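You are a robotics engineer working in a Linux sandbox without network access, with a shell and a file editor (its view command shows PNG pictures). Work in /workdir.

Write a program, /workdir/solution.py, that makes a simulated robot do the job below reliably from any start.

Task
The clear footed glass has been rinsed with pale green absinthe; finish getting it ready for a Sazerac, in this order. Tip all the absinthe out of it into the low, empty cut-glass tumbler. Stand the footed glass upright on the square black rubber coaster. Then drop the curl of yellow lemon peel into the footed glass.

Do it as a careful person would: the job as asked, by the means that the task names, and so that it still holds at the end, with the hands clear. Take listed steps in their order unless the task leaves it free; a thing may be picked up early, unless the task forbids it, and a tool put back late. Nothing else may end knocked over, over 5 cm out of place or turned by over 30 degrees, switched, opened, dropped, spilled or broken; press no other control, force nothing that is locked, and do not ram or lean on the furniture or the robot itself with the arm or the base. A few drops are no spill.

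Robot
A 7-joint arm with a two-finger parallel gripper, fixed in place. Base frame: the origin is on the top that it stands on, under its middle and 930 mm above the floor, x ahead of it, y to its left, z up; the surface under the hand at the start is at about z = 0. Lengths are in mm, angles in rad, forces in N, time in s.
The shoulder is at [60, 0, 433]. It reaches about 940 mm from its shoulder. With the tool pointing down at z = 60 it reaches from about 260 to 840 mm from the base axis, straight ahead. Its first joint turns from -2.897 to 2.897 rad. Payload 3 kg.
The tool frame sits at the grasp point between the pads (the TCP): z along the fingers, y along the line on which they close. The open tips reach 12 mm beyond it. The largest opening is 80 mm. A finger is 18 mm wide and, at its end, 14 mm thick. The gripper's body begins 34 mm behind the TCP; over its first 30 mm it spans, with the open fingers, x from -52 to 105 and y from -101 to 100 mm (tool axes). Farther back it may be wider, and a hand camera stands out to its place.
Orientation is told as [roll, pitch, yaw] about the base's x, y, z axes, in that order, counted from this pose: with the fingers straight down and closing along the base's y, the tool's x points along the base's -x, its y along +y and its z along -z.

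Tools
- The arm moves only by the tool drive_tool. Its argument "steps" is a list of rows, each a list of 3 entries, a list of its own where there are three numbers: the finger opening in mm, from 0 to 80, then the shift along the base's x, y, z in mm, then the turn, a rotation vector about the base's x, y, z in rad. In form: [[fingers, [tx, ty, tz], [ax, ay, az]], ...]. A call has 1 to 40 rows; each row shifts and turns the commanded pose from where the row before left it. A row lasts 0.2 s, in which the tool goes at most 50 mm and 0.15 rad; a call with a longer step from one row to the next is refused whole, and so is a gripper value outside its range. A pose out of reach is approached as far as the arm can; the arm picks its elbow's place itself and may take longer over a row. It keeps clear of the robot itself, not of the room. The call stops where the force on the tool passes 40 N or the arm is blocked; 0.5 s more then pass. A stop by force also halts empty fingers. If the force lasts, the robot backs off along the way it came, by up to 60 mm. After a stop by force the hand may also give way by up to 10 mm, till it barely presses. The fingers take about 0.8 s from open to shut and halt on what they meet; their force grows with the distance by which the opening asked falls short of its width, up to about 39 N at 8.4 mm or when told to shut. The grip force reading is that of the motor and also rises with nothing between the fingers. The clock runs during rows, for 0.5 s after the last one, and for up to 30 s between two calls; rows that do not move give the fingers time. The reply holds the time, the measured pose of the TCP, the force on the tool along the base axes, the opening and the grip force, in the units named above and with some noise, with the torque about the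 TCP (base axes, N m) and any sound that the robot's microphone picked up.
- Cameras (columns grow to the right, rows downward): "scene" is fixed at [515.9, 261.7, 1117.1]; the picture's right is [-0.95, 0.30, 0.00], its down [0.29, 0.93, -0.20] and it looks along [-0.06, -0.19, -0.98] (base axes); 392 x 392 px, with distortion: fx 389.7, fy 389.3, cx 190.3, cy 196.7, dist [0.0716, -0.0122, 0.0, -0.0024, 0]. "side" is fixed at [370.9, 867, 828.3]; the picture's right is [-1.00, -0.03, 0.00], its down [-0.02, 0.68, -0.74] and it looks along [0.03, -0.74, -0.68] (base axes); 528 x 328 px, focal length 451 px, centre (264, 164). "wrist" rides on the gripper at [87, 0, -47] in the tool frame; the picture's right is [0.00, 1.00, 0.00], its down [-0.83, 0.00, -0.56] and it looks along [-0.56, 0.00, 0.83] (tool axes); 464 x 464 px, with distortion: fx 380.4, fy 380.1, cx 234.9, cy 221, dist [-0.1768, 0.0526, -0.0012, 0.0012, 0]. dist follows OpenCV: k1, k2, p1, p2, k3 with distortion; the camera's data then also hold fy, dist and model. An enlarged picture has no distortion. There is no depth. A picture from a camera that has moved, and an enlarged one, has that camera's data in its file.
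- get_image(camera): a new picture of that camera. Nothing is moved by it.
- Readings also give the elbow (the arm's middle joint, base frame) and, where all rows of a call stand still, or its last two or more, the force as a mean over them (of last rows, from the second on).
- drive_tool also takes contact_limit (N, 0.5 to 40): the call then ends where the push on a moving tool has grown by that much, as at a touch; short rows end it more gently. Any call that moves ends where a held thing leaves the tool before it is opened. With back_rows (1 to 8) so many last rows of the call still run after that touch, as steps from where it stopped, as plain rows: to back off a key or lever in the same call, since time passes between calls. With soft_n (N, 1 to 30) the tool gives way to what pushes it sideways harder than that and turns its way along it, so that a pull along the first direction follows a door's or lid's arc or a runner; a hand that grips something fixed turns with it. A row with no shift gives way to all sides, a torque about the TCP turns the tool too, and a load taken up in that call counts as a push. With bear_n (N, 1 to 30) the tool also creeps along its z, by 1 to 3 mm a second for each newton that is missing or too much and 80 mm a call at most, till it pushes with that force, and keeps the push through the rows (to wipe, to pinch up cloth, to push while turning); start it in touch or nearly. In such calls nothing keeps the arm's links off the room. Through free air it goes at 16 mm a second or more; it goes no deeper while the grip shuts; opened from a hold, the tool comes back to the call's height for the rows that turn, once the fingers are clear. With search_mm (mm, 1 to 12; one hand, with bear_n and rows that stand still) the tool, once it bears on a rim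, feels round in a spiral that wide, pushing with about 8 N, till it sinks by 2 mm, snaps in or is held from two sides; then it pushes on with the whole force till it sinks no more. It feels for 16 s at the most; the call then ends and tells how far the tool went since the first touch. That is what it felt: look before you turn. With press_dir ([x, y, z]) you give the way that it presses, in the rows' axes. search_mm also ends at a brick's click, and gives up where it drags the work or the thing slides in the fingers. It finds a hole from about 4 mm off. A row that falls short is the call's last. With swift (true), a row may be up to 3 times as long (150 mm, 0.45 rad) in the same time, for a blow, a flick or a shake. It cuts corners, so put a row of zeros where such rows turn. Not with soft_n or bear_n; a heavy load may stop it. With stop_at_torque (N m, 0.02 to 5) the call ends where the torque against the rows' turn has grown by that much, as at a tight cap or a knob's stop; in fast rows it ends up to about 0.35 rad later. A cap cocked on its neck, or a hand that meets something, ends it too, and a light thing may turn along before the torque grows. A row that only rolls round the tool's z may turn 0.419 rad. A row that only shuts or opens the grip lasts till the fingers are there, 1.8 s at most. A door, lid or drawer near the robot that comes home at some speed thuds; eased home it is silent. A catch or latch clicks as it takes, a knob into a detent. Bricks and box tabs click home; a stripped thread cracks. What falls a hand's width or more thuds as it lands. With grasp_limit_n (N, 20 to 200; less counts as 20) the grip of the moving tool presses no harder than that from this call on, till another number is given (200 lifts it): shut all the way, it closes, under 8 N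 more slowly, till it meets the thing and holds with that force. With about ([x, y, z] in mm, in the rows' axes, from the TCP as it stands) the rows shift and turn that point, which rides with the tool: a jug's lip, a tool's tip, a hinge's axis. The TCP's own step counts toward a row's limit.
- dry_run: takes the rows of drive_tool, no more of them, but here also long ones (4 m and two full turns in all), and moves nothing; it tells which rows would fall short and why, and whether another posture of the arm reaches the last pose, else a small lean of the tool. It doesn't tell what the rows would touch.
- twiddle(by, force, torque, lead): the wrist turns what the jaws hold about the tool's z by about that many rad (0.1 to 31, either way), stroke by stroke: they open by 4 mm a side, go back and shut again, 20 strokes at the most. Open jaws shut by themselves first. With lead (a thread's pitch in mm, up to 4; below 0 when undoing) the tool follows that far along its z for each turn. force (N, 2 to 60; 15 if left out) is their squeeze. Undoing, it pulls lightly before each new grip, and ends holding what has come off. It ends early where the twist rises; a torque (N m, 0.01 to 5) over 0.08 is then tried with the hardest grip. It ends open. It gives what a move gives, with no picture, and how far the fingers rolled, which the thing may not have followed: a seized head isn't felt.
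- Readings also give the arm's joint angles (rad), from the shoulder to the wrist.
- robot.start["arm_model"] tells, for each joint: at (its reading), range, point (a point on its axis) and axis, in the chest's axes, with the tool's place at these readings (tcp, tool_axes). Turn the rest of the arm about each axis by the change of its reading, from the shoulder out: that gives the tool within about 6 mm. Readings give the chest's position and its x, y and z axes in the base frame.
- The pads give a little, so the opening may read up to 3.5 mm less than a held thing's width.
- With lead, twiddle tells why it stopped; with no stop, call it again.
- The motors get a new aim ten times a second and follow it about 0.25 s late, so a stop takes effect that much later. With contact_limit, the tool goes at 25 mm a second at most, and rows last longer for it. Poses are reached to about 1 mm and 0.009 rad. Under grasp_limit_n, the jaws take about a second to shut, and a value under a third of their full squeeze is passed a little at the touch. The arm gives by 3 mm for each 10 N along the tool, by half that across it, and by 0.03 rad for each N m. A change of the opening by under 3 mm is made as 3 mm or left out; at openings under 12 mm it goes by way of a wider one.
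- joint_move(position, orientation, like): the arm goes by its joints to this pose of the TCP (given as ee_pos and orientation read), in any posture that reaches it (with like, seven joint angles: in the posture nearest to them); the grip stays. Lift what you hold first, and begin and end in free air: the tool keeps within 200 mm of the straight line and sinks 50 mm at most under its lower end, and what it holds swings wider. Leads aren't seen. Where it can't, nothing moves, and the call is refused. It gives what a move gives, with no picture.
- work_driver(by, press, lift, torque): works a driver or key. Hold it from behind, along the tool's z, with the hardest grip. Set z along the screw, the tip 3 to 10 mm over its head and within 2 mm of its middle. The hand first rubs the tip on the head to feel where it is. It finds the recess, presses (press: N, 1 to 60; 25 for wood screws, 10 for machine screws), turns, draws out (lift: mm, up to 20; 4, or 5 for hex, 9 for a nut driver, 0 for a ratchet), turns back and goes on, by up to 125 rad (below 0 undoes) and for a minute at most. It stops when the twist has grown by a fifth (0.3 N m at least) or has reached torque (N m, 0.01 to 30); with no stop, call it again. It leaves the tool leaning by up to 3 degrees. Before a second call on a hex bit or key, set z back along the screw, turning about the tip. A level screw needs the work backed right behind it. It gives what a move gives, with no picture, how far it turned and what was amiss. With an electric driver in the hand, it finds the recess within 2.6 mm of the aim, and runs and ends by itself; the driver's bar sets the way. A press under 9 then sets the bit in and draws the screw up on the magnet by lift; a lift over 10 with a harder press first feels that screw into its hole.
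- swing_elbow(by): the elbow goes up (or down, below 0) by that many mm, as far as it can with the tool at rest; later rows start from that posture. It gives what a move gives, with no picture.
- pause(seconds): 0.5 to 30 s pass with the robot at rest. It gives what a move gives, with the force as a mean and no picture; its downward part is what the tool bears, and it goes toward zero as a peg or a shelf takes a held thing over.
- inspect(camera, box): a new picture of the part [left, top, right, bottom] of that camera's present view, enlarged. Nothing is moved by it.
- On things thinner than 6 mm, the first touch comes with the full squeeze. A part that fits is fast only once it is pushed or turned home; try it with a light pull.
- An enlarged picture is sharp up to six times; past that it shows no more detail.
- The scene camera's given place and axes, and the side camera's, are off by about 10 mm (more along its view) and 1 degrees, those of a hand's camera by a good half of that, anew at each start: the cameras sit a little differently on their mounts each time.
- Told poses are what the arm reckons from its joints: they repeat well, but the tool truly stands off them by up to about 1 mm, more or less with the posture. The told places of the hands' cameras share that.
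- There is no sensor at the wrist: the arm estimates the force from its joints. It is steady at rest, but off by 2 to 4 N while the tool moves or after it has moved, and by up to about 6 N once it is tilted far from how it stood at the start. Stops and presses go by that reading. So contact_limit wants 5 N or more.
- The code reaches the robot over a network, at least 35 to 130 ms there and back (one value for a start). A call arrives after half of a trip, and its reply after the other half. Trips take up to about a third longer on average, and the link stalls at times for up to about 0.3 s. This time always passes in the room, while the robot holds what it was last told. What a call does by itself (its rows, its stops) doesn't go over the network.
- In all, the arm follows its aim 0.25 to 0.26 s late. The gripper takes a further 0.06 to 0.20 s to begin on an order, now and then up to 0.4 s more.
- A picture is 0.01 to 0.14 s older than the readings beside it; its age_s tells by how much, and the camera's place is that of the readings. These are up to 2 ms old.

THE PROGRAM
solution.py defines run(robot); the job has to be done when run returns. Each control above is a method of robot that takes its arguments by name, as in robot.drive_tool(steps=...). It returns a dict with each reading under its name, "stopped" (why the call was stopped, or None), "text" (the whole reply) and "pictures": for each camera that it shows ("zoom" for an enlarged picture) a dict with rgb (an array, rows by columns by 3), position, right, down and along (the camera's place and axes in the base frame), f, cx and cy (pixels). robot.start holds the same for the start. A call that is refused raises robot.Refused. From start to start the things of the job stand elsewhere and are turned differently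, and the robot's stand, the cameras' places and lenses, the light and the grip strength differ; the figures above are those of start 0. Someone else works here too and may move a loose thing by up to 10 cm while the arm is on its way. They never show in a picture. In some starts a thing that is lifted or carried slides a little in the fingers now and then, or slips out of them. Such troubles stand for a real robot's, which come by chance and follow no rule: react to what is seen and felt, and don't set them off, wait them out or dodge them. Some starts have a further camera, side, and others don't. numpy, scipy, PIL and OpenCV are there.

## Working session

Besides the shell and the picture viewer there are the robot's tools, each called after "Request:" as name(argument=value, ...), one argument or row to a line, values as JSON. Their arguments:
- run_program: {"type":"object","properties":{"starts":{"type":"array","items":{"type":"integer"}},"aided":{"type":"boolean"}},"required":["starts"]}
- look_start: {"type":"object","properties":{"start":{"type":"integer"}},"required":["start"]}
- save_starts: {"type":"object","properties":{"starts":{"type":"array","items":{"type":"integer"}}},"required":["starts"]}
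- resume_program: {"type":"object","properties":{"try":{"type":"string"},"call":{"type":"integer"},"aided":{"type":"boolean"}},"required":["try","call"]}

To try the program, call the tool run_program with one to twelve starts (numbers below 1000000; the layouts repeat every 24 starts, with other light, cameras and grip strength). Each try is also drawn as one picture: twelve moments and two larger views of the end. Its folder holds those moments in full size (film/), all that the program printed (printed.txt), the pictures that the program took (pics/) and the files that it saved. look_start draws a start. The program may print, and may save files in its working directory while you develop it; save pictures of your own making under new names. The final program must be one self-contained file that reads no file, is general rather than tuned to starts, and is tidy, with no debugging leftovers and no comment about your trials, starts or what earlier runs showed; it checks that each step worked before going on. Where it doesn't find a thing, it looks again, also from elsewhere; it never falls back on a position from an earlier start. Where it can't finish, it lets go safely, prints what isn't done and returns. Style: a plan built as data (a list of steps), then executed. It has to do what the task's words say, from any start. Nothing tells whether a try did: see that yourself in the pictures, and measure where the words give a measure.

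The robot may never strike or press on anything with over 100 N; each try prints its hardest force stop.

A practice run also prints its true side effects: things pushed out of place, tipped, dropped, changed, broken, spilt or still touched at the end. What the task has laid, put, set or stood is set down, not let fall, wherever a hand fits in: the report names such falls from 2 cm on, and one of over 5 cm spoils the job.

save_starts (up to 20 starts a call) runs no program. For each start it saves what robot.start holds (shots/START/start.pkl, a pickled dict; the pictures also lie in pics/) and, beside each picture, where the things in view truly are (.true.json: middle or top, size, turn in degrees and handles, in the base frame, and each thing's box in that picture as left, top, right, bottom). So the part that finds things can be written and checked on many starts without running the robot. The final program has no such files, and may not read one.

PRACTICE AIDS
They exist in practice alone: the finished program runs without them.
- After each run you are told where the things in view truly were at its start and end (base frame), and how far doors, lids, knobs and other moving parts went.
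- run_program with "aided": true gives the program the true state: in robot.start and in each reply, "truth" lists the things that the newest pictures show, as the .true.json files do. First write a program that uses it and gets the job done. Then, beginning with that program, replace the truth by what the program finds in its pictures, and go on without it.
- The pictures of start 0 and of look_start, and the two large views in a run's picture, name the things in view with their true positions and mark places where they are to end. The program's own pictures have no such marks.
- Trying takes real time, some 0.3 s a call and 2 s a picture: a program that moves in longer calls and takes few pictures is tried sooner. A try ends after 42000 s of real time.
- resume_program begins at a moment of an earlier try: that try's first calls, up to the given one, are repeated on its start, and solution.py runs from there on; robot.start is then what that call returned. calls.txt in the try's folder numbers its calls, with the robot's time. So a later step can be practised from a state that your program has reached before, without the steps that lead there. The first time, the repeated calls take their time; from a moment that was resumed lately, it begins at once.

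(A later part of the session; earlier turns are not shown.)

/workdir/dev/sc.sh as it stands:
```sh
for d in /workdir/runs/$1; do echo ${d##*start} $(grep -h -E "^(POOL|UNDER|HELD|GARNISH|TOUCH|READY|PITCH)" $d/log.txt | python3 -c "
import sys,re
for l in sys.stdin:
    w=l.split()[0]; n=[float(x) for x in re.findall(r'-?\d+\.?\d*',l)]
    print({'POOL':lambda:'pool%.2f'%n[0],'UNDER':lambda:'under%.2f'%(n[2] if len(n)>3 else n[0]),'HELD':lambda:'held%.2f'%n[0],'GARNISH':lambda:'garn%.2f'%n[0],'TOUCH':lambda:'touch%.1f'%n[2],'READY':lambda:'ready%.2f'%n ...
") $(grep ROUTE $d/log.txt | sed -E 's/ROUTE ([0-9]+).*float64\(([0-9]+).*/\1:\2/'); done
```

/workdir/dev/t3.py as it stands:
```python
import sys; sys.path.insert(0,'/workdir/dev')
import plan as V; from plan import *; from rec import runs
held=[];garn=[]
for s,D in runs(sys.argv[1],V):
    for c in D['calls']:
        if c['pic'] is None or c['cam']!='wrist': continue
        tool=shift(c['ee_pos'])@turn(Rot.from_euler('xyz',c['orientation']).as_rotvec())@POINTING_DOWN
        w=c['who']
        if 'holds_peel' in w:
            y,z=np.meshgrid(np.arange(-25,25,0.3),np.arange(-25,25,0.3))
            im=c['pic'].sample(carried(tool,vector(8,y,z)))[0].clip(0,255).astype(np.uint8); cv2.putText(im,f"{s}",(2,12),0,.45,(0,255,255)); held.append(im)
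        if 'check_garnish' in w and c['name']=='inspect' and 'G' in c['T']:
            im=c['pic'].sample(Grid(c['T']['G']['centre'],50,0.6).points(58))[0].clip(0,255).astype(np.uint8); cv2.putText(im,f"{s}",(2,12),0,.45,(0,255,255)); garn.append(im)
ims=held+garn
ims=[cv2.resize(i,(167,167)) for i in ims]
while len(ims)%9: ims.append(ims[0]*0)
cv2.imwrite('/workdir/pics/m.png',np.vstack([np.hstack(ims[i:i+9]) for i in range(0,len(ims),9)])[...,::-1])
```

Request:
run_program(
  starts=[11,12,14,16,17,18,19,20,21,22,23,24],
  aided=true,
)

```text
start 11: the program ran to its end; ended at 176 s after 118 calls; force stops 0; side effects: none; picture: runs/014_start11/film.png
truly, at the start (base frame, mm): footed glass middle [306.0, -359.0, 58.0], turned 85.0 degrees; cut-glass tumbler middle [652.0, -352.0, 42.0], turned 118.0 degrees; rubber coaster middle [339.0, -144.0, 2.0], turned -78.0 degrees; lemon peel middle [191.0, 22.0, 13.0]
truly, at the end (base frame, mm): footed glass middle [341.0, -144.0, 62.0], turned 119.0 degrees; cut-glass tumbler middle [652.0, -352.0, 42.0], turned 118.0 degrees; rubber coaster middle [339.0, -144.0, 2.0], turned -78.0 degrees; lemon peel middle [346.0, -153.0, 58.0]; ice cube middle [538.0, 0.0, 105.0], turned -7.0 degrees; ice cube middle [530.0, -20.0, 91.0], turned -110.0 degrees; ice cube middle [558.0, -7.0, 90.0], turned -18.0 degrees; mixing glass middle [538.0, 1.0, 75.0], turned -45.0 degrees
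truly, parts that move: gift box lid turns from 0 (shut) to 170 (open) degrees: -0 at the start, -0 to -0 on the way, -0 at the end

start 12: the program ran to its end; ended at 168 s after 117 calls; force stops 0; side effects: none; picture: runs/014_start12/film.png
truly, at the start (base frame, mm): footed glass middle [536.0, 135.0, 58.0], turned 102.0 degrees; cut-glass tumbler middle [733.0, 184.0, 42.0], turned -113.0 degrees; rubber coaster middle [478.0, -43.0, 2.0], turned -134.0 degrees; lemon peel middle [169.0, 200.0, 13.0]
truly, at the end (base frame, mm): footed glass middle [477.0, -44.0, 62.0], turned 77.0 degrees; cut-glass tumbler middle [733.0, 184.0, 42.0], turned -113.0 degrees; rubber coaster middle [478.0, -43.0, 2.0], turned -134.0 degrees; lemon peel middle [467.0, -44.0, 57.0]
truly, parts that move: gift box lid turns from 0 (shut) to 170 (open) degrees: -0 at the start, -0 to -0 on the way, -0 at the end

start 14: the program ran to its end; ended at 177 s after 117 calls; force stops 0; side effects: none; picture: runs/014_start14/film.png
truly, at the start (base frame, mm): footed glass middle [419.0, 10.0, 58.0], turned -66.0 degrees; cut-glass tumbler middle [603.0, 30.0, 42.0], turned -138.0 degrees; rubber coaster middle [383.0, 384.0, 2.0], turned -99.0 degrees; lemon peel middle [169.0, 200.0, 13.0]
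truly, at the end (base frame, mm): footed glass middle [383.0, 382.0, 62.0], turned -49.0 degrees; cut-glass tumbler middle [603.0, 30.0, 42.0], turned -138.0 degrees; rubber coaster middle [383.0, 384.0, 2.0], turned -99.0 degrees; lemon peel middle [370.0, 389.0, 56.0]; ice cube middle [388.0, 488.0, 105.0], turned 38.0 degrees; ice cube middle [396.0, 469.0, 91.0], turned -65.0 degrees; ice cube middle [406.0, 498.0, 90.0], turned 27.0 degrees; mixing glass middle [387.0, 489.0, 75.0], turned 0.0 degrees; bar spoon middle [586.0, 468.0, 8.0], turned -95.0 degrees
truly, parts that move: atomiser button slides from 0 (shut) to 4 (open) mm: -0 at the start, -0 to -0 on the way, -0 at the end

start 16: the program ran to its end; ended at 169 s after 115 calls; force stops 0; side effects: none; picture: runs/014_start16/film.png
truly, at the start (base frame, mm): footed glass middle [260.0, -212.0, 58.0], turned 52.0 degrees; cut-glass tumbler middle [465.0, -383.0, 42.0], turned 34.0 degrees; rubber coaster middle [379.0, 67.0, 2.0], turned 65.0 degrees; lemon peel middle [261.0, 22.0, 13.0]; ice cube middle [550.0, 2.0, 105.0], turned -7.0 degrees; ice cube middle [543.0, -18.0, 91.0], turned -110.0 degrees; ice cube middle [570.0, -4.0, 90.0], turned -18.0 degrees; mixing glass middle [550.0, 3.0, 75.0], turned -45.0 degrees
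truly, at the end (base frame, mm): footed glass middle [378.0, 65.0, 62.0], turned 82.0 degrees; cut-glass tumbler middle [465.0, -383.0, 42.0], turned 34.0 degrees; rubber coaster middle [379.0, 67.0, 2.0], turned 65.0 degrees; lemon peel middle [376.0, 57.0, 57.0]; ice cube middle [550.0, 2.0, 105.0], turned -7.0 degrees; ice cube middle [543.0, -18.0, 91.0], turned -110.0 degrees; ice cube middle [570.0, -4.0, 90.0], turned -18.0 degrees; mixing glass middle [550.0, 3.0, 75.0], turned -45.0 degrees; atomiser cap middle [306.0, 369.0, 111.0], turned -45.0 degrees; atomiser button middle [306.0, 369.0, 113.0], slid to -0.0 (shut 0.0, open 4.0)
truly, parts that move: atomiser button slides from 0 (shut) to 4 (open) mm: -0 at the start, -0 to -0 on the way, -0 at the end

start 17: the program ran to its end; ended at 173 s after 115 calls; force stops 0; side effects: none; picture: runs/014_start17/film.png
truly, at the start (base frame, mm): footed glass middle [305.0, -240.0, 58.0], turned -117.0 degrees; cut-glass tumbler middle [558.0, -401.0, 42.0], turned -119.0 degrees; rubber coaster middle [443.0, -140.0, 2.0], turned 178.0 degrees; lemon peel middle [191.0, 22.0, 13.0]
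truly, at the end (base frame, mm): footed glass middle [442.0, -139.0, 62.0], turned 107.0 degrees; cut-glass tumbler middle [558.0, -401.0, 42.0], turned -119.0 degrees; rubber coaster middle [443.0, -140.0, 2.0], turned 179.0 degrees; lemon peel middle [434.0, -142.0, 53.0]; ice cube middle [521.0, -10.0, 91.0], turned -110.0 degrees; ice cube middle [528.0, 9.0, 105.0], turned -7.0 degrees; ice cube middle [548.0, 3.0, 90.0], turned -18.0 degrees; mixing glass middle [528.0, 11.0, 75.0], turned -45.0 degrees
truly, parts that move: gift box lid turns from 0 (shut) to 170 (open) degrees: -0 at the start, -0 to -0 on the way, -0 at the end

start 18: the program ran to its end; ended at 245 s after 141 calls; force stops 0; side effects: footed glass is still touched; picture: runs/014_start18/film.png
truly, at the start (base frame, mm): footed glass middle [474.0, 172.0, 58.0], turned 109.0 degrees; cut-glass tumbler middle [556.0, 41.0, 42.0], turned 132.0 degrees; rubber coaster middle [349.0, 320.0, 2.0], turned 29.0 degrees; lemon peel middle [219.0, 200.0, 13.0]; ice cube middle [545.0, 411.0, 91.0], turned -65.0 degrees; ice cube middle [537.0, 430.0, 105.0], turned 38.0 degrees
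truly, at the end (base frame, mm): footed glass middle [486.0, 163.0, 65.0], turned 93.0 degrees; cut-glass tumbler middle [556.0, 41.0, 42.0], turned 132.0 degrees; rubber coaster middle [349.0, 320.0, 2.0], turned 29.0 degrees; lemon peel middle [219.0, 200.0, 13.0]; ice cube middle [545.0, 411.0, 91.0], turned -65.0 degrees; ice cube middle [537.0, 430.0, 105.0], turned 38.0 degrees; mixing glass middle [536.0, 431.0, 75.0], turned 0.0 degrees; ice cube middle [555.0, 440.0, 90.0], turned 27.0 degrees; bar spoon middle [636.0, 468.0, 8.0], turned -95.0 degrees; julep strainer middle [694.0, 479.0, 11.0], turned -4.0 degrees
truly, parts that move: atomiser button slides from 0 (shut) to 4 (open) mm: -0 at the start, -0 to -0 on the way, -0 at the end
 'stand the footed glass on the coaster': the footed glass doesn't come to stand.
 'stand the footed glass on the coaster': the footed glass doesn't come to stand.
 'stand the footed glass on the coaster': the footed glass doesn't come to stand.
 'stand the footed glass on the coaster': the footed glass doesn't come to stand.
 'stand the footed glass on the coaster': the footed glass doesn't come to stand.
 'stand the footed glass on the coaster': the footed glass doesn't come to stand.
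Not done: stand the footed glass on the coaster; drop the lemon peel into the footed glass

start 19: the program ran to its end; ended at 172 s after 116 calls; force stops 0; side effects: none; picture: runs/014_start19/film.png
truly, at the start (base frame, mm): footed glass middle [378.0, 175.0, 58.0], turned 9.0 degrees; cut-glass tumbler middle [531.0, 90.0, 42.0], turned -91.0 degrees; rubber coaster middle [273.0, 344.0, 2.0], turned 117.0 degrees; lemon peel middle [169.0, 200.0, 13.0]; ice cube middle [388.0, 473.0, 105.0], turned 38.0 degrees; ice cube middle [396.0, 454.0, 91.0], turned -65.0 degrees; ice cube middle [406.0, 483.0, 90.0], turned 27.0 degrees; mixing glass middle [387.0, 474.0, 75.0], turned 0.0 degrees; soda bottle cap middle [-117.0, 492.0, 270.0], turned 0.0 degrees
truly, at the end (base frame, mm): footed glass middle [277.0, 344.0, 62.0], turned 70.0 degrees; cut-glass tumbler middle [531.0, 90.0, 42.0], turned -91.0 degrees; rubber coaster middle [273.0, 344.0, 2.0], turned 117.0 degrees; lemon peel middle [282.0, 337.0, 53.0]; ice cube middle [388.0, 473.0, 105.0], turned 38.0 degrees; ice cube middle [396.0, 454.0, 91.0], turned -65.0 degrees; ice cube middle [406.0, 483.0, 90.0], turned 27.0 degrees; mixing glass middle [387.0, 474.0, 75.0], turned 0.0 degrees
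truly, parts that move: atomiser button slides from 0 (shut) to 4 (open) mm: -0 at the start, -0 to -0 on the way, -0 at the end; top left bar cupboard drawer slides from 0 (shut) to 455 (open) mm: 0 at the start, 0 to 0 on the way, 0 at the end; second left bar cupboard drawer slides from 0 (shut) to 455 (open) mm: 0 at the start, 0 to 0 on the way, 0 at the end; right bar cupboard drawer slides from 0 (shut) to 455 (open) mm: 0 at the start, 0 to 0 on the way, 0 at the end

start 20: the program ran to its end; ended at 181 s after 122 calls; force stops 0; side effects: none; picture: runs/014_start20/film.png
truly, at the start (base frame, mm): footed glass middle [200.0, -327.0, 58.0], turned 48.0 degrees; cut-glass tumbler middle [366.0, -334.0, 42.0], turned -71.0 degrees; rubber coaster middle [521.0, -208.0, 2.0], turned 59.0 degrees; lemon peel middle [226.0, 57.0, 13.0]
truly, at the end (base frame, mm): footed glass middle [522.0, -209.0, 62.0], turned 118.0 degrees; cut-glass tumbler middle [366.0, -334.0, 42.0], turned -71.0 degrees; rubber coaster middle [521.0, -208.0, 2.0], turned 59.0 degrees; lemon peel middle [517.0, -210.0, 57.0]; ice cube middle [429.0, -49.0, 105.0], turned -7.0 degrees; ice cube middle [421.0, -69.0, 91.0], turned -110.0 degrees; ice cube middle [449.0, -55.0, 90.0], turned -18.0 degrees; mixing glass middle [429.0, -48.0, 75.0], turned -45.0 degrees
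truly, parts that move: atomiser button slides from 0 (shut) to 4 (open) mm: -0 at the start, -0 to -0 on the way, -0 at the end; top left bar cupboard drawer slides from 0 (shut) to 455 (open) mm: 0 at the start, 0 to 0 on the way, 0 at the end; gift box lid turns from 0 (shut) to 170 (open) degrees: -0 at the start, -0 to -0 on the way, -0 at the end; second left bar cupboard drawer slides from 0 (shut) to 455 (open) mm: 0 at the start, 0 to 0 on the way, 0 at the end

start 21: the program ran to its end; ended at 171 s after 115 calls; force stops 0; side effects: none; picture: runs/014_start21/film.png
truly, at the start (base frame, mm): footed glass middle [422.0, 103.0, 58.0], turned 31.0 degrees; cut-glass tumbler middle [782.0, 177.0, 42.0], turned 80.0 degrees; rubber coaster middle [590.0, 116.0, 2.0], turned -109.0 degrees; lemon peel middle [169.0, 200.0, 13.0]; ice cube middle [475.0, 430.0, 105.0], turned 38.0 degrees; ice cube middle [483.0, 411.0, 91.0], turned -65.0 degrees; ice cube middle [493.0, 440.0, 90.0], turned 27.0 degrees; mixing glass middle [474.0, 431.0, 75.0], turned 0.0 degrees
truly, at the end (base frame, mm): footed glass middle [598.0, 115.0, 62.0], turned 39.0 degrees; cut-glass tumbler middle [782.0, 177.0, 42.0], turned 80.0 degrees; rubber coaster middle [590.0, 116.0, 2.0], turned -109.0 degrees; lemon peel middle [589.0, 115.0, 53.0]; ice cube middle [475.0, 430.0, 105.0], turned 38.0 degrees
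truly, parts that move: top left bar cupboard drawer slides from 0 (shut) to 455 (open) mm: 0 at the start, 0 to 0 on the way, 0 at the end; right bar cupboard drawer slides from 0 (shut) to 455 (open) mm: 0 at the start, 0 to 0 on the way, 0 at the end; second left bar cupboard drawer slides from 0 (shut) to 455 (open) mm: 0 at the start, 0 to 0 on the way, 0 at the end; gift box lid turns from 0 (shut) to 170 (open) degrees: -0 at the start, -0 to -0 on the way, -0 at the end

start 22: the program ran to its end; ended at 177 s after 117 calls; force stops 0; side effects: none; picture: runs/014_start22/film.png
truly, at the start (base frame, mm): footed glass middle [398.0, -46.0, 58.0], turned -21.0 degrees; cut-glass tumbler middle [593.0, 224.0, 42.0], turned 2.0 degrees; rubber coaster middle [325.0, 107.0, 2.0], turned 123.0 degrees; lemon peel middle [219.0, 200.0, 13.0]; ice cube middle [438.0, 297.0, 105.0], turned 38.0 degrees; ice cube middle [446.0, 278.0, 91.0], turned -65.0 degrees; ice cube middle [456.0, 307.0, 90.0], turned 27.0 degrees; mixing glass middle [437.0, 298.0, 75.0], turned 0.0 degrees
truly, at the end (base frame, mm): footed glass middle [326.0, 105.0, 62.0], turned 15.0 degrees; cut-glass tumbler middle [593.0, 224.0, 42.0], turned 2.0 degrees; rubber coaster middle [325.0, 107.0, 2.0], turned 124.0 degrees; lemon peel middle [333.0, 108.0, 53.0]; ice cube middle [438.0, 297.0, 105.0], turned 38.0 degrees; ice cube middle [456.0, 307.0, 90.0], turned 27.0 degrees; mixing glass middle [437.0, 298.0, 75.0], turned 0.0 degrees
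truly, parts that move: gift box lid turns from 0 (shut) to 170 (open) degrees: -0 at the start, -0 to -0 on the way, -0 at the end; atomiser button slides from 0 (shut) to 4 (open) mm: -0 at the start, -0 to -0 on the way, -0 at the end

start 23: the program ran to its end; ended at 174 s after 119 calls; force stops 0; side effects: none; picture: runs/014_start23/film.png
truly, at the start (base frame, mm): footed glass middle [426.0, 619.0, 58.0], turned 78.0 degrees; cut-glass tumbler middle [186.0, 337.0, 42.0], turned 83.0 degrees; rubber coaster middle [322.0, 499.0, 2.0], turned 32.0 degrees; lemon peel middle [517.0, 446.0, 13.0]; ice cube middle [433.0, 221.0, 105.0], turned -97.0 degrees; ice cube middle [427.0, 201.0, 90.0], turned -108.0 degrees; ice cube middle [413.0, 228.0, 91.0], turned 160.0 degrees; mixing glass middle [434.0, 221.0, 75.0], turned -135.0 degrees; bar spoon middle [412.0, -38.0, 8.0], turned 130.0 degrees
truly, at the end (base frame, mm): footed glass middle [325.0, 504.0, 62.0], turned 46.0 degrees; cut-glass tumbler middle [186.0, 337.0, 42.0], turned 83.0 degrees; rubber coaster middle [322.0, 499.0, 2.0], turned 32.0 degrees; lemon peel middle [327.0, 494.0, 58.0]; ice cube middle [413.0, 228.0, 91.0], turned 160.0 degrees; ice cube middle [433.0, 221.0, 105.0], turned -97.0 degrees; ice cube middle [427.0, 201.0, 90.0], turned -108.0 degrees; mixing glass middle [434.0, 221.0, 75.0], turned -135.0 degrees
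truly, parts that move: atomiser button slides from 0 (shut) to 4 (open) mm: -0 at the start, -0 to -0 on the way, -0 at the end; top left bar cupboard drawer slides from 0 (shut) to 455 (open) mm: 0 at the start, 0 to 0 on the way, 0 at the end; second left bar cupboard drawer slides from 0 (shut) to 455 (open) mm: 0 at the start, 0 to 0 on the way, 0 at the end; right bar cupboard drawer slides from 0 (shut) to 455 (open) mm: 0 at the start, 0 to 0 on the way, 0 at the end

start 24: the program ran to its end; ended at 191 s after 122 calls; force stops 0; side effects: none; picture: runs/014_start24/film.png
truly, at the start (base frame, mm): footed glass middle [340.0, 132.0, 58.0], turned -31.0 degrees; cut-glass tumbler middle [753.0, 159.0, 42.0], turned 130.0 degrees; rubber coaster middle [376.0, 313.0, 2.0], turned 25.0 degrees; lemon peel middle [169.0, 200.0, 13.0]; ice cube middle [388.0, 483.0, 105.0], turned 38.0 degrees; ice cube middle [396.0, 464.0, 91.0], turned -65.0 degrees; ice cube middle [406.0, 493.0, 90.0], turned 27.0 degrees; mixing glass middle [387.0, 484.0, 75.0], turned 0.0 degrees
truly, at the end (base frame, mm): footed glass middle [378.0, 310.0, 62.0], turned -44.0 degrees; cut-glass tumbler middle [753.0, 159.0, 42.0], turned 130.0 degrees; rubber coaster middle [376.0, 313.0, 2.0], turned 25.0 degrees; lemon peel middle [375.0, 312.0, 57.0]; ice cube middle [388.0, 483.0, 105.0], turned 38.0 degrees; ice cube middle [396.0, 464.0, 91.0], turned -65.0 degrees; ice cube middle [406.0, 493.0, 90.0], turned 27.0 degrees; mixing glass middle [387.0, 484.0, 75.0], turned 0.0 degrees
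truly, parts that move: right bar cupboard drawer slides from 0 (shut) to 455 (open) mm: 0 at the start, 0 to 0 on the way, 0 at the end; gift box lid turns from 0 (shut) to 170 (open) degrees: -0 at the start, -0 to -0 on the way, -0 at the end
```

```bash
cd /workdir; bash dev/sc.sh '014_*'; python3 dev/grips.py '014_*' | cut -c1-900; sed -n 50,140p runs/014_start18/log.txt | cut -c1-220
```

```text
11 ready0.83 p(76,-3,0.93) p(76,1,0.86) p(76,-2,0.80) pool0.00 p(76,-2,0.74) p(76,-4,0.74) touch4.6 under0.42 held0.48 held0.47 garn0.01 garn0.12 under0.38 0:5 0:4 0:1 0:1 0:9 0:5
12 ready0.80 p(76,-2,0.81) p(76,1,0.79) p(76,0,0.85) pool0.00 p(75,1,0.69) p(75,2,0.68) touch4.5 under0.31 held0.35 held0.30 garn0.08 under0.29 0:5 0:4 0:1 0:1 0:4 0:4
14 ready0.81 p(76,-1,0.77) p(76,-0,0.77) p(76,-2,0.81) pool0.00 p(76,-2,0.67) p(76,-4,0.79) touch3.4 under0.34 held0.35 held0.35 garn0.17 under0.31 0:5 0:4 0:1 0:0 0:3 0:3
16 ready0.79 p(76,-2,0.80) p(76,-1,0.73) p(76,-2,0.84) pool0.00 p(76,-0,0.69) p(76,-2,0.81) touch3.8 under0.42 held0.18 held0.27 garn0.07 under0.42 0:5 0:4 0:1 0:1 0:8 0:4
17 ready0.85 p(76,1,0.89) p(73,0,0.77) p(73,2,0.84) pool0.00 p(73,1,0.55) p(68,4,0.59) touch9.1 under0.55 held0.38 held0.38 garn0.02 under0.52 0:7 0:5 0:1 0:2 0:8 0:4
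18 ready0.80 p(96,2,0.83) p(96,2,0.92) p(96,2,0.86) pool0.00 p(86,1,0.65) p(86,-34,0.46) touch18.7 touch18.7 touch18.7 p(86,4,0.52) p(86,0,0.45) touch14.9 touch14.8 touch14.6 p(86,-34,0.45) p(86,-34,0.49) touch18.3 touch18.3 touch18.3 p(86,-34,0.48) p(86,-34,0.48) touch18.2 touch18.2 touch18.1 p(85,-34,0.47) p(85,-34,0.46) touch18.2 touch19.5 touch19.5 p(85,-34,0.46) p(85,-34,0.47) touch20.2 touch20.2 touch20.2 p(80,-7,0.52) touch11.5 touch11.3 touch11.3 0:6 0:4 0:1 0:1 0:2 0:1 0:1 0:0 0:0 0:0 0:0 0:0 0:0 0:0 0:1
19 ready0.83 p(76,-4,0.89) p(76,-4,0.89) p(76,-0,0.77) pool0.00 p(76,-4,0.78) p(76,-6,0.59) touch3.3 under0.46 held0.74 held0.71 garn0.30 under0.45 0:9 0:8 0:4 0:4 0:7 0:4
20 ready0.83 p(76,1,0.82) p(76,2,0.84) p(76,-0,0.82) pool0.00 p(76,1,0.70) p(76,-4,0.65) touch3.0 under0.57 held0.38 held0.36 garn0.17 under0.56 0:9 0:8 0:4 0:4 0:5 0:3
21 ready0.89 p(98,1,0.92) p(98,2,0.89) p(98,2,0.81) pool0.00 p(96,-10,0.72) p(96,-4,0.74) touch5.9 under0.58 held0.47 held0.44 garn0.19 under0.53 0:5 0:3 0:0 0:0 0:4 0:3
22 ready0.80 p(76,0,0.77) p(76,-2,0.81) p(76,0,0.81) pool0.00 p(76,0,0.75) p(76,-2,0.74) touch4.1 under0.38 held0.16 held0.28 garn0.21 under0.36 0:5 0:4 0:1 0:0 0:9 0:5
23 ready0.89 p(89,6,0.69) p(89,5,0.50) p(89,4,0.50) pool0.00 p(86,3,0.56) p(83,3,0.60) touch10.7 under0.54 held0.06 held0.16 garn0.00 garn0.07 under0.48 0:6 0:4 0:0 0:0 0:0 0:3
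24 ready0.80 p(76,-2,0.77) p(76,-2,0.75) p(76,-3,0.85) pool0.00 p(76,-2,0.67) p(76,-2,0.73) touch3.9 under0.48 held0.39 held0.29 garn0.00 garn0.11 under0.53 0:5 0:4 0:1 0:0 0:4 0:4
11 tak(-1,-1,-0,t-0,w80.0) tak(-1,0,-0,t-0,w69.1) tak(-1,0,-0,t-0,w69.1) car(-0,-0,0,t-0,w69.1) tip(0,-0,0,t0,w69.1) tip(-0,-1,-0,t0,w69.1) tip(-0,0,-0,t0,w69.1) tip(-1,-0,-0,t0,w69.1) tip(-0,1,1,t-0,w69.1) che(0,1,-0,t1,w69.1) sta(-0,1,-0,t-0,w69.1) sta(-1,1,-0,t-0,w69.1) sta(0,1,-0,t-0,w69.1) sta(-1,1,-1,t-0,w69.1) sta(-1,1,-1,t-0,w80.0)
12 tak(-2,0,-0,t-0,w80.0) tak(-2,0,-0,t-0,w69.3) tak(-2,0,-0,t-0,w69.3) car(-1,0,0,t-0,w69.3) tip(-3,0,-0,t-0,w69.3) tip(-3,1,1,t-1,w69.1) tip(-3,-0,0,t-0,w69.1) tip(-2,0,1,t-0,w69.1) tip(-2,-0,0,t-0,w69.1) che(-2,0,-0,t0,w69.1) sta(-2,0,-0,t-0,w69.1) sta(-1,-0,-0,t-0,w69.1) sta(-2,1,0,t-0,w69.1) sta(-2,1,0,t-0,w69.1) sta(-2,1,0,t-0,w80.0)
14 tak(-2,1,0,t-0,w79.9) tak(-2,1,1,t-0,w67.8) tak(-2,0,1,t-0,w67.8) car(-1,0,0,t1,w67.8) tip(-2,1,1,t0,w67.8) tip(-3,-0,1,t0,w67.8) tip(-2,-0,1,t0,w67.8) tip(-2,-0,1,t0,w67.8) tip(-2,0,1,t-0,w67.8) che(-2,1,1,t1,w67.8) sta(-2,1,1,t-0,w67.8) sta(-2,1,1,t-0,w67.8) sta(-2,1,1,t-0,w67.8) sta(-2,0,1,t-0,w67.8) sta(-2,0,1,t-0,w79.7)
16 tak(-1,-1,0,t-0,w80.0) tak(-1,-1,0,t-0,w68.9) tak(-0,-0,-0,t-0,w68.9) car(0,0,-0,t-0,w68.9) tip(-1,0,1,t0,w68.9) tip(-0,-1,1,t-0,w68.9) tip(-1,-2,0,t0,w68.9) tip(-1,-1,1,t-0,w68.9) tip(-0,-0,1,t0,w68.9) che(-0,0,0,t-0,w68.9) sta(0,0,-0,t-0,w68.9) sta(-1,0,-0,t-0,w68.9) sta(-0,-0,1,t-0,w68.9) sta(-0,0,0,t-0,w68.9) sta(-0,0,0,t-0,w79.8)
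17 tak(2,-1,0,t-0,w80.0) tak(2,0,-0,t-0,w69.2) tak(2,-0,-0,t-0,w69.2) car(2,-0,3,t1,w68.2) tip(2,-1,3,t1,w68.2) tip(2,1,4,t0,w68.2) tip(2,-1,4,t0,w68.2) tip(3,0,4,t0,w68.2) tip(2,0,3,t1,w68.2) che(2,0,3,t-0,w68.2) sta(4,1,7,t2,w66.8) sta(4,1,6,t2,w66.8) sta(6,0,10,t4,w65.2) sta(6,-0,10,t4,w65.2) sta(1,0,8,t-0,w80.0)
18 tak(-1,1,1,t-0,w79.9) tak(-1,1,-0,t-0,w69.3) tak(-1,-0,-22,t-0,w74.2) car(-1,0,-22,t1,w74.2) tip(1,-0,-22,t-3,w74.2) tip(2,-1,-22,t-1,w74.2) tip(2,-0,-22,t-1,w74.2) tip(2,-0,-22,t-1,w74.2) tip(6,2,-19,t-6,w72.6) che(10,1,-17,t10,w71.9) sta(10,2,-16,t10,w71.9) sta(10,1,-16,t-10,w71.9) sta(10,1,-16,t-10,w71.9) sta(10,1,-16,t-10,w71.9) sta(10,1,-16,t-10,w71.9) sta(10,1,-16,t-10,w71.9) rec(10,2,-16,t-10,w71.9) sta(10,1,-16,t10,w71.9) sta(11,2,-16,t10,w71.9) sta(10,1,-16,t9,w71.9) sta(10,1,-16,t9,w71.9) sta(10,1,-16,t9,w71.9) sta(9,1,-17,t8,w71.9) rec(9,1,-16,t9,w71.9) sta(10,1,-17,t-8,w71.9) sta(10,0,-17,t-8,w71.9) sta(9,1,-17,t-8,w71.9) sta(9,1,-16,t-8,w71.9) sta(9,1,-16,t-8,w71.9) sta(9,1,-16,t-8,w71.9) rec(9,1,-16,t-8,w71.9) sta(9,1,-16,t-9,w71.9) sta(9,1,-17,t-9,w71.9) sta(9,1,-17,t-8,w71.9) sta(9,1,-16,t-8,w71.9) sta(9,1,-16,t-8,w71.9) sta(9,1,-16,t-8,w71.9) rec(8,1,-16,t-8,w71.6) st
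19 tak(2,-1,1,t-0,w79.9) tak(2,0,1,t-0,w68.7) tak(2,-0,1,t-0,w68.7) car(1,-0,1,t-0,w68.7) tip(2,0,1,t0,w68.7) tip(2,-1,1,t0,w68.7) tip(2,-0,1,t0,w68.7) tip(2,-1,1,t0,w68.7) tip(3,-0,1,t0,w68.7) che(2,0,1,t-0,w68.7) sta(3,0,1,t-0,w68.7) sta(2,0,1,t-0,w68.7) sta(2,0,1,t-0,w68.7) sta(2,-0,1,t-0,w68.7) sta(2,-0,1,t-0,w79.7)
20 tak(-2,-0,1,t-0,w80.2) tak(-2,-0,1,t-0,w67.6) tak(-1,0,1,t-0,w67.6) car(-2,0,1,t-0,w67.6) tip(-2,0,1,t-0,w67.6) tip(-2,-0,1,t0,w67.6) tip(-1,-0,0,t-0,w67.6) tip(-1,0,1,t-0,w67.6) tip(-2,0,1,t-0,w67.6) che(-1,-0,1,t-0,w67.6) sta(-2,0,1,t-0,w67.6) sta(-2,0,2,t-0,w67.6) sta(-2,-0,1,t-0,w67.6) sta(-2,-1,1,t-0,w67.6) sta(-2,-1,1,t-0,w79.8)
21 tak(1,1,1,t-0,w79.9) tak(0,0,1,t-0,w67.7) tak(1,-0,-23,t-0,w72.9) car(1,0,-23,t-0,w72.9) tip(2,0,-22,t0,w72.9) tip(1,-0,-23,t0,w72.9) tip(1,-0,-23,t-0,w72.9) tip(1,0,-23,t-0,w72.9) tip(4,2,-20,t-3,w72.5) che(4,2,-19,t4,w72.5) sta(4,2,-19,t-3,w72.5) sta(4,2,-19,t4,w72.5) sta(4,2,-19,t4,w72.5) sta(4,2,-20,t3,w72.5) sta(6,4,-22,t1,w79.9)
22 tak(-2,-0,-0,t-0,w79.9) tak(-2,-0,-0,t-0,w68.0) tak(-3,0,0,t-0,w68.0) car(-2,0,0,t-0,w68.0) tip(-2,0,1,t0,w68.0) tip(-2,-1,0,t0,w68.0) tip(-2,-1,0,t-0,w68.0) tip(-2,-1,0,t-0,w68.0) tip(-2,0,1,t0,w68.0) che(-1,-0,-0,t1,w68.0) sta(-3,-0,1,t-0,w68.0) sta(-3,-0,0,t-0,w68.0) sta(-2,-1,-0,t-0,w68.0) sta(-3,-1,-0,t-0,w68.0) sta(-3,-1,-0,t-0,w79.9)
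23 tak(-1,0,0,t-0,w80.0) tak(-1,0,0,t-0,w68.7) tak(1,-3,-19,t3,w72.0) car(1,-2,-19,t3,w72.0) tip(2,-3,-18,t0,w72.0) tip(2,-1,-17,t-0,w71.6) tip(2,-0,-17,t1,w71.6) tip(2,-0,-17,t-0,w71.6) tip(2,-1,-17,t-1,w71.6) che(5,-0,-15,t3,w71.2) sta(4,-0,-12,t3,w70.6) sta(4,-0,-11,t3,w70.6) sta(4,-0,-9,t2,w69.9) sta(3,-0,-10,t2,w69.9) sta(3,5,-11,t-0,w80.0)
24 tak(-3,-0,0,t-0,w79.9) tak(-3,-0,0,t-0,w68.5) tak(-3,-0,0,t-0,w68.5) car(-3,0,-0,t1,w68.5) tip(-4,-0,1,t0,w68.5) tip(-4,0,1,t0,w68.5) tip(-4,-0,1,t-0,w68.5) tip(-4,-0,1,t-0,w68.5) tip(-3,0,1,t0,w68.5) che(-3,0,-0,t-0,w68.5) sta(-3,0,0,t1,w68.5) sta(-3,0,0,t-0,w68.5) sta(-3,-0,0,t1,w68.5) sta(-3,0,0,t-0,w68.5) sta(-3,-1,0,t-0,w79.9)
65 drive_tool tip_glass 82.2 [557.0, 46.0, 152.0] 74.2 21.5 [0.4, 1.2, -0.2]   G=[523, 28, 166, 114]
66 pause tip_glass 85.8 [557.0, 46.0, 152.0] 74.2 21.3 [0.4, 1.2, -0.3]  
67 drive_tool tip_glass 92.0 [473.0, 108.0, 158.0] 72.6 18.8 [0.0, -0.4, -0.6]   G=[461, 117, 122, 34]
POOL 0.0
69 drive_tool check_empty 95.0 [471.0, 110.0, 272.0] 71.9 21.3 [0.1, 0.9, -0.5]   G=[483, 99, 237, 10]
SEEN mixing glass [537.53 431.43]
SEEN coaster [350.4  319.85]
PITCH 86.2 [1.  1.5 1.5] 0.65
ROUTE 0 (array([ 0.86,  0.33, -0.09,  2.56, -1.52,  1.56, -0.26]), array([16.]), np.float64(1.4271212175252184))
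73 drive_tool put_glass/carry_glass 98.8 [344.0, 321.0, 261.0] 71.9 21.1 [0.3, 0.1, 0.0]   G=[360, 323, 227, 10]
PITCH 86.2 [-33.5  -1.5   0. ] 0.46
ROUTE 0 (array([ 1.13,  0.29,  0.18,  2.7 , -1.88,  1.57, -0.16]), array([-32.]), np.float64(1.1337263824608594))
75 drive_tool put_glass/carry_glass 103.1 [346.0, 322.0, 265.0] 71.9 21.9 [0.3, 0.3, -1.7]   G=[342, 325, 228, 24]
76 drive_tool put_glass/set_glass_down 109.7 [346.0, 322.0, 118.0] 71.9 21.7 [0.0, 1.7, -0.8]   G=[342, 325, 81, 24]
77 drive_tool put_glass/set_glass_down 111.6 [347.0, 321.0, 108.0] 71.9 21.3 [0.2, 0.2, 2.2] stopped in row 7: the force on the tool changed by as much as was aske  G=[342, 325, 71, 24]
TOUCH [351.4  319.23  18.67]
78 drive_tool put_glass/set_glass_down 112.7 [347.0, 322.0, 108.0] 71.9 21.1 [0.3, 1.1, 1.6] stopped in row 2: the force on the tool changed by as much as was aske 
TOUCH [350.99 319.32  18.66]
79 drive_tool put_glass/set_glass_down 113.8 [347.0, 322.0, 108.0] 71.9 21.4 [1.1, -0.5, 2.4] stopped in row 3: the force on the tool changed by as much as was aske 
TOUCH [351.01 319.25  18.67]
Setback in the step 'stand the footed glass on the coaster': the footed glass doesn't come to stand.
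80 drive_tool recover 118.5 [346.0, 321.0, 265.0] 71.9 21.2 [0.7, 0.4, -1.7]   G=[342, 325, 227, 24]
SEEN mixing glass [537.42 431.25]
PITCH 86.2 [ 4.5 -1.5 -1.5] 0.52
ROUTE 0 (array([ 1.03,  0.1 ,  0.13,  2.55, -1.24,  1.09, -0.56]), array([32.]), np.float64(2.5241555730444856))
84 drive_tool put_glass/carry_glass 123.2 [344.0, 321.0, 261.0] 71.9 21.4 [-0.7, 1.9, -0.9]   G=[360, 322, 227, 10]
PITCH 86.2 False 0.45
ROUTE 0 (array([ 1.2 ,  0.29,  0.12,  2.68, -1.83,  1.56, -0.17]), array([0.]), np.float64(1.658395154786797))
86 drive_tool put_glass/carry_glass 126.8 [345.0, 320.0, 261.0] 71.9 21.6 [-0.2, 2.3, -0.8]   G=[362, 322, 227, 10]
87 drive_tool put_glass/set_glass_down 133.3 [345.0, 320.0, 114.0] 71.9 21.3 [0.5, 0.7, 0.2]   G=[361, 321, 80, 9]
88 drive_tool put_glass/set_glass_down 135.7 [346.0, 320.0, 101.0] 71.9 20.8 [1.0, 1.1, 2.2] stopped in row 9: the force on the tool changed by as much as was aske  G=[362, 321, 67, 9]
TOUCH [351.75 320.07  14.88]
89 drive_tool put_glass/set_glass_down 136.7 [346.0, 320.0, 101.0] 71.9 21.9 [1.1, 1.2, 2.2] stopped in row 2: the force on the tool changed by as much as was aske 
TOUCH [352.35 319.87  14.78]
90 drive_tool put_glass/set_glass_down 137.8 [346.0, 320.0, 101.0] 71.9 21.2 [0.3, 2.2, 2.1] stopped in row 3: the force on the tool changed by as much as was aske 
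TOUCH [351.89 319.59  14.57]
Setback in the step 'stand the footed glass on the coaster': the footed glass doesn't come to stand.
91 drive_tool recover 142.8 [345.0, 320.0, 261.0] 71.9 20.8 [0.3, 0.6, -0.9]   G=[360, 321, 227, 9]
SEEN mixing glass [537.37 431.24]
PITCH 86.2 [-34.5  -1.5   0. ] 0.45
ROUTE 0 (array([ 1.22,  0.29,  0.1 ,  2.68, -1.83,  1.56, -0.17]), array([-32.]), np.float64(1.0712068266308405))
95 drive_tool put_glass/carry_glass 147.8 [345.0, 323.0, 264.0] 71.9 21.8 [2.6, 0.7, -0.3]   G=[340, 327, 227, 26]
PITCH 86.2 [-34.   -1.5   1.5] 0.49
ROUTE 0 (array([ 1.07,  0.1 ,  0.08,  2.54, -1.21,  1.09, -0.57]), array([0.]), np.float64(0.5896277743778602))
97 drive_tool put_glass/carry_glass 151.3 [346.0, 322.0, 264.0] 71.9 21.0 [0.9, 1.0, -0.2]  
98 drive_tool put_glass/set_glass_down 157.9 [347.0, 322.0, 118.0] 71.9 21.5 [1.3, 1.4, -0.7]   G=[341, 326, 81, 26]
99 drive_tool put_glass/set_glass_down 159.9 [347.0, 322.0, 108.0] 71.9 21.3 [0.7, 1.8, 1.7] stopped in row 7: the force on the tool changed by as much as was aske  G=[341, 326, 71, 26]
TOUCH [351.02 319.31  18.33]
100 drive_tool put_glass/set_glass_down 160.9 [346.0, 322.0, 108.0] 71.9 21.9 [0.6, 1.2, 2.7] stopped in row 3: the force on the tool changed by as much as was aske 
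TOUCH [350.52 319.61  18.33]
101 drive_tool put_glass/set_glass_down 162.0 [346.0, 322.0, 108.0] 71.9 21.2 [1.2, 0.4, 2.3] stopped in row 3: the force on the tool changed by as much as was aske 
TOUCH [350.57 319.61  18.33]
Setback in the step 'stand the footed glass on the coaster': the footed glass doesn't come to stand.
102 drive_tool recover 166.8 [346.0, 322.0, 264.0] 71.9 21.2 [1.3, 0.8, -0.1]   G=[341, 326, 228, 26]
SEEN mixing glass [537.43 431.2 ]
PITCH 86.2 [-33.5  -1.5   1.5] 0.48
ROUTE 0 (array([ 1.07,  0.1 ,  0.08,  2.54, -1.21,  1.09, -0.56]), array([0.]), np.float64(0.6135999901064565))
106 drive_tool put_glass/carry_glass 169.2 [346.0, 323.0, 265.0] 71.9 20.8 [0.1, 0.9, -0.4]  
PITCH 86.2 [-34.   -1.5   1.5] 0.48
ROUTE 0 (array([ 1.08,  0.11,  0.09,  2.53, -1.2 ,  1.11, -0.56]), array([0.]), np.float64(0.5895432797872644))
108 drive_tool put_glass/carry_glass 170.5 [347.0, 323.0, 264.0] 71.9 20.4 [0.9, 2.0, 0.3]  
109 drive_tool put_glass/set_glass_down 177.0 [347.0, 322.0, 118.0] 71.9 21.0 [0.2, 0.3, 0.7]   G=[341, 327, 80, 26]
110 drive_tool put_glass/set_glass_down 179.1 [347.0, 322.0, 108.0] 71.9 21.8 [0.2, 0.2, 2.8] stopped in row 7: the force on the tool changed by as much as was aske  G=[341, 326, 71, 26]
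TOUCH [351.04 320.42  18.21]
111 drive_tool put_glass/set_glass_down 180.2 [347.0, 322.0, 108.0] 71.9 21.6 [-0.2, -0.2, 2.8] stopped in row 3: the force on the tool changed by as much as was aske 
TOUCH [351.13 320.38  18.21]
112 drive_tool put_glass/set_glass_down 181.3 [347.0, 322.0, 108.0] 71.9 21.2 [0.2, 0.3, 2.6] stopped in row 3: the force on the tool changed by as much as was aske 
TOUCH [351.   320.62  18.11]
Setback in the step 'stand the footed glass on the coaster': the footed glass doesn't come to stand.
113 drive_tool recover 186.0 [347.0, 322.0, 264.0] 71.6 20.9 [1.1, 1.0, -1.7]   G=[341, 326, 228, 26]
SEEN mixing glass [537.49 431.09]
PITCH 84.9 [-34.   -1.5   1.5] 0.47
ROUTE 0 (array([ 1.07,  0.11,  0.09,  2.53, -1.2 ,  1.11, -0.57]), array([0.]), np.float64(0.5971642617617665))
117 drive_tool put_glass/carry_glass 189.8 [346.0, 323.0, 263.0] 71.6 21.4 [1.7, 0.8, -0.6]   G=[340, 327, 226, 26]
PITCH 84.9 [-34.   -1.5   1.5] 0.46
ROUTE 0 (array([ 1.07,  0.11,  0.09,  2.53, -1.2 ,  1.1 , -0.57]), array([0.]), np.float64(0.5963683936339732))
119 drive_tool put_glass/carry_glass 192.1 [346.0, 323.0, 264.0] 71.6 20.4 [1.5, 0.9, -0.4]  
120 drive_tool put_glass/set_glass_down 198.7 [347.0, 322.0, 117.0] 71.6 21.8 [-0.4, 1.6, -0.8]   G=[341, 327, 80, 26]
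121 drive_tool put_glass/set_glass_down 200.7 [347.0, 323.0, 108.0] 71.9 21.0 [-0.4, 0.4, 2.6] stopped in row 7: the force on the tool changed by as much as was aske  G=[341, 327, 71, 26]
TOUCH [351.17 320.49  18.22]
122 drive_tool put_glass/set_glass_down 201.9 [346.0, 323.0, 108.0] 71.6 21.7 [-0.5, 0.4, 2.7] stopped in row 3: the force on the tool changed by as much as was aske 
TOUCH [350.76 320.75  19.54]
123 drive_tool put_glass/set_glass_down 202.9 [346.0, 323.0, 108.0] 71.6 21.6 [0.7, 1.2, 2.4] stopped in row 3: the force on the tool changed by as much as was aske 
TOUCH [350.71 320.67  19.54]
Setback in the step 'stand the footed glass on the coaster': the footed glass doesn't come to stand.
124 drive_tool recover 207.7 [346.0, 323.0, 264.0] 71.6 21.1 [1.2, 1.6, -2.0]   G=[341, 326, 227, 25]
SEEN mixing glass [537.42 431.14]
PITCH 84.9 [-34.   -1.5   1.5] 0.46
ROUTE 0 (array([ 1.07,  0.11,  0.09,  2.53, -1.21,  1.11, -0.56]), array([0.]), np.float64(0.5968326885018256))
128 drive_tool put_glass/carry_glass 211.5 [346.0, 323.0, 262.0] 71.6 21.4 [0.4, -0.3, -1.7]  
PITCH 84.9 [-34.   -1.5   1.5] 0.47
```

View /workdir/runs/014_start18/film.png

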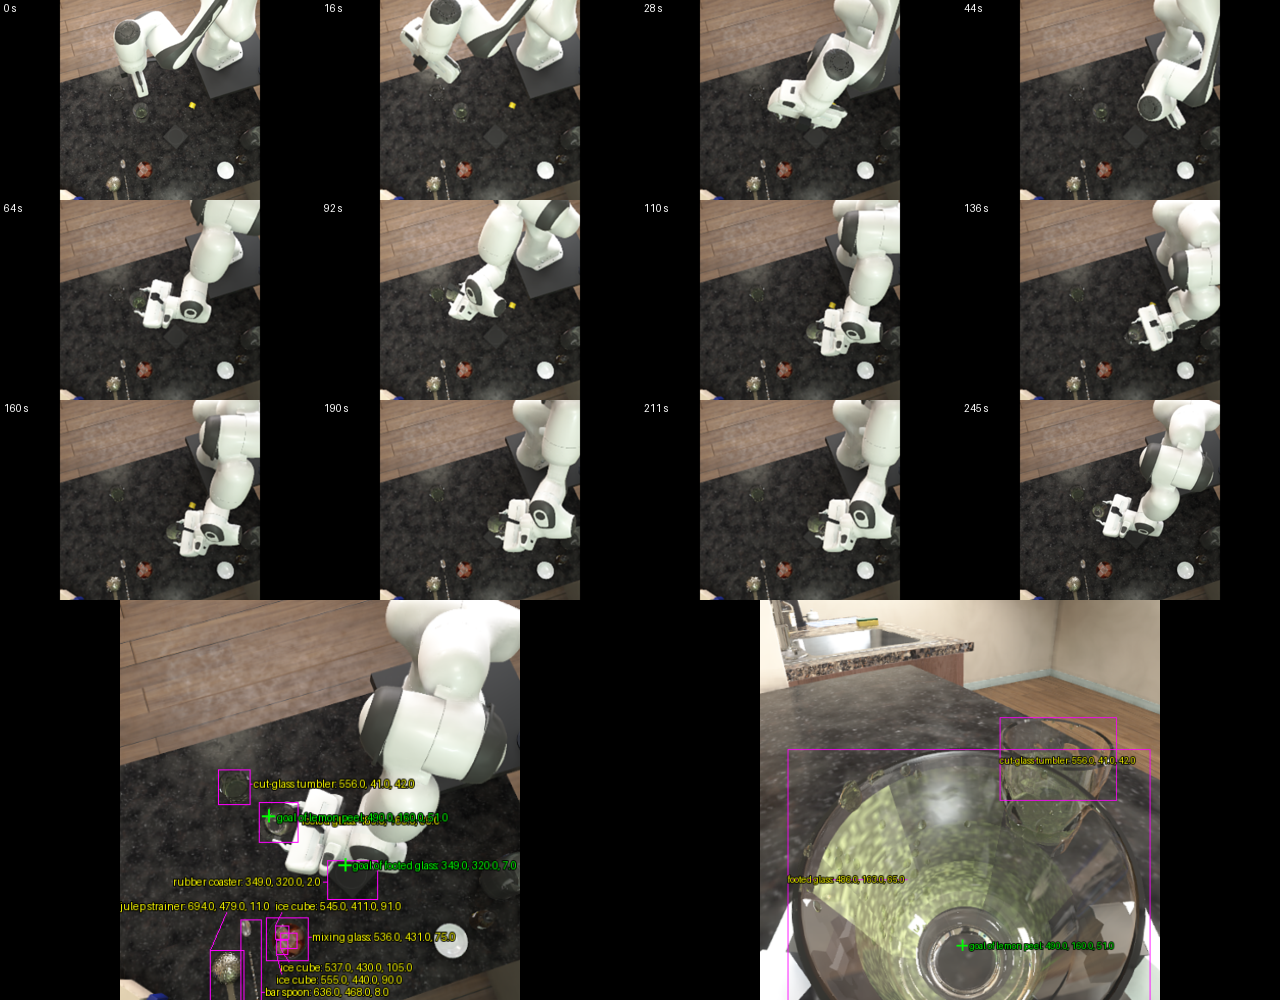

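```bash
cd /workdir; for s in 18 21 23 17; do echo == $s; grep -A14 "^READY" runs/014_start$s/log.txt | cut -c1-200; done; python3 dev/t3.py '014_*'
```

```text
== 18
READY [474.16 170.94  -0.  ] 0.8029497586763822
53 drive_tool take_glass 58.9 [470.0, 174.0, 76.0] 79.9 0.1 [-1.6, 1.8, 2.2]  
54 drive_tool take_glass 60.4 [469.0, 174.0, 76.0] 69.3 21.7 [0.2, 1.1, 2.4]  
55 drive_tool take_glass 64.2 [468.0, 174.0, 250.0] 74.2 22.0 [1.4, 1.8, -0.7]   G=[473, 171, 210, 0]
PITCH 96.4 [2.5 0.  0. ] 0.83
SEEN mixing glass [537.34 431.23]
SEEN tumbler [559.29  40.34]
ROUTE 0 (array([ 0.93,  0.36, -0.06,  2.59, -1.74,  1.51, -0.18]), array([0., 1.]), np.float64(4.764323733552884))
59 drive_tool carry_to_tumbler 68.2 [472.0, 110.0, 272.0] 74.2 21.8 [0.5, 1.5, 0.0]   G=[475, 106, 232, 1]
PITCH 96.4 [2. 0. 0.] 0.92
61 drive_tool tip_glass 72.5 [473.0, 109.0, 158.0] 74.2 22.0 [0.2, 1.3, 0.2]   G=[456, 120, 123, 37]
PITCH 96.4 [1.5 0.  0. ] 0.86
SEEN tumbler [558.52  40.38]
64 drive_tool tip_glass 81.3 [552.0, 43.0, 150.0] 74.2 21.6 [-0.8, 0.4, -0.6]   G=[517, 25, 161, 109]
65 drive_tool tip_glass 82.2 [557.0, 46.0, 152.0] 74.2 21.5 [0.4, 1.2, -0.2]   G=[523, 28, 166, 114]
== 21
READY [420.81 102.85   0.8 ] 0.8881470397278503
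53 drive_tool take_glass 59.1 [417.0, 108.0, 75.0] 79.9 0.0 [-1.6, -2.0, -1.5]  
54 drive_tool take_glass 60.6 [417.0, 108.0, 76.0] 67.7 28.7 [-1.2, -2.5, -1.2]  
55 drive_tool take_glass 64.5 [416.0, 107.0, 251.0] 72.9 28.7 [-0.9, -3.1, -4.2]   G=[421, 101, 210, 0]
PITCH 97.8 [1.  1.5 0. ] 0.92
SEEN mixing glass [474.99 431.01]
SEEN tumbler [783.06 174.99]
ROUTE 0 (array([ 0.85,  0.35,  0.02,  2.62, -1.4 ,  1.61, -0.17]), array([20.,  1.]), np.float64(3.950697718767639))
59 drive_tool carry_to_tumbler 70.8 [682.0, 218.0, 273.0] 72.9 28.6 [-1.3, -3.7, -3.7]   G=[688, 214, 232, 0]
PITCH 97.8 [2.  1.5 0. ] 0.89
61 drive_tool tip_glass 75.1 [685.0, 217.0, 160.0] 72.9 29.2 [-1.7, -2.1, -3.6]   G=[666, 224, 124, 40]
PITCH 97.8 [2.5 1.5 0. ] 0.81
SEEN tumbler [782.61 175.36]
64 drive_tool tip_glass 83.9 [776.0, 177.0, 149.0] 72.9 28.5 [-1.2, -2.7, -2.9]   G=[746, 150, 160, 110]
65 drive_tool tip_glass 85.0 [781.0, 180.0, 152.0] 72.9 28.6 [-1.5, -2.6, -2.8]   G=[752, 154, 167, 115]
== 23
READY [426.68 618.73   0.8 ] 0.8939745557177198
52 drive_tool take_glass 57.7 [421.0, 617.0, 76.0] 80.0 0.0 [0.5, -0.2, -1.7]  
53 drive_tool take_glass 58.8 [421.0, 617.0, 76.0] 68.7 30.0 [0.8, -0.6, -1.4]  
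54 drive_tool take_glass 62.6 [421.0, 616.0, 251.0] 72.0 31.2 [0.2, -0.6, -4.4]   G=[429, 616, 214, 3]
PITCH 89.3 [ 6.  -1.5  1.5] 0.69
SEEN mixing glass [433.98 222.68]
ROUTE 0 (array([ 1.32,  0.73, -0.09,  1.87, -2.14,  1.19, -0.42]), array([-60.,   1.]), np.float64(4.623587207266727))
58 drive_tool carry_to_tumbler 69.1 [82.0, 379.0, 265.0] 72.0 31.7 [0.2, -0.7, -3.1]   G=[87, 373, 228, 3]
PITCH 89.3 [ 5.  -1.5  1.5] 0.5
60 drive_tool tip_glass 73.4 [80.0, 378.0, 153.0] 72.0 31.4 [0.5, -1.6, -3.0]   G=[62, 381, 120, 40]
PITCH 89.3 [ 4.5 -1.5  1.5] 0.5
SEEN tumbler [186.96 336.27]
63 drive_tool tip_glass 82.3 [174.0, 334.0, 152.0] 71.6 30.0 [1.4, -1.5, -3.6]   G=[151, 309, 162, 110]
64 drive_tool tip_glass 83.2 [178.0, 337.0, 154.0] 71.6 30.2 [0.2, -1.2, -2.6]   G=[155, 311, 166, 116]
65 pause tip_glass 86.8 [178.0, 337.0, 154.0] 71.6 29.8 [0.3, -1.3, -2.6]  
== 17
READY [ 306.83 -240.94    1.6 ] 0.8516445788708362
51 drive_tool take_glass 53.5 [313.0, -241.0, 76.0] 80.0 0.1 [2.8, -1.3, 2.3]  
52 drive_tool take_glass 54.9 [313.0, -241.0, 76.0] 69.2 26.8 [3.0, -1.1, 2.4]  
53 drive_tool take_glass 58.7 [313.0, -241.0, 250.0] 69.2 26.6 [1.9, -0.9, -1.7]   G=[305, -241, 232, 0]
PITCH 76.0 [1.  1.5 0. ] 0.89
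SEEN mixing glass [527.14  11.05]
ROUTE 0 (array([-0.34,  0.65, -0.11,  2.  , -0.47,  1.99, -0.27]), array([-160.,    1.]), np.float64(5.321034318945554))
57 drive_tool carry_to_tumbler 67.7 [467.0, -463.0, 251.0] 68.2 24.6 [0.6, 1.2, -0.8]   G=[474, -460, 236, 1]
PITCH 72.7 [0.5 1.5 0. ] 0.77
59 drive_tool tip_glass 72.0 [455.0, -473.0, 140.0] 68.2 24.7 [-0.2, 1.4, -2.7]   G=[454, -476, 124, 41]
PITCH 72.7 [2. 0. 0.] 0.84
SEEN tumbler [ 558.42 -400.14]
62 drive_tool tip_glass 80.8 [553.0, -427.0, 159.0] 68.2 24.8 [-1.7, 1.0, -1.1]   G=[560, -442, 160, 110]
63 drive_tool tip_glass 81.8 [553.0, -423.0, 162.0] 68.2 24.1 [0.3, 1.9, -1.5]   G=[561, -437, 165, 115]
64 pause tip_glass 85.4 [553.0, -423.0, 161.0] 68.2 23.9 [0.4, 1.8, -1.5]  
```

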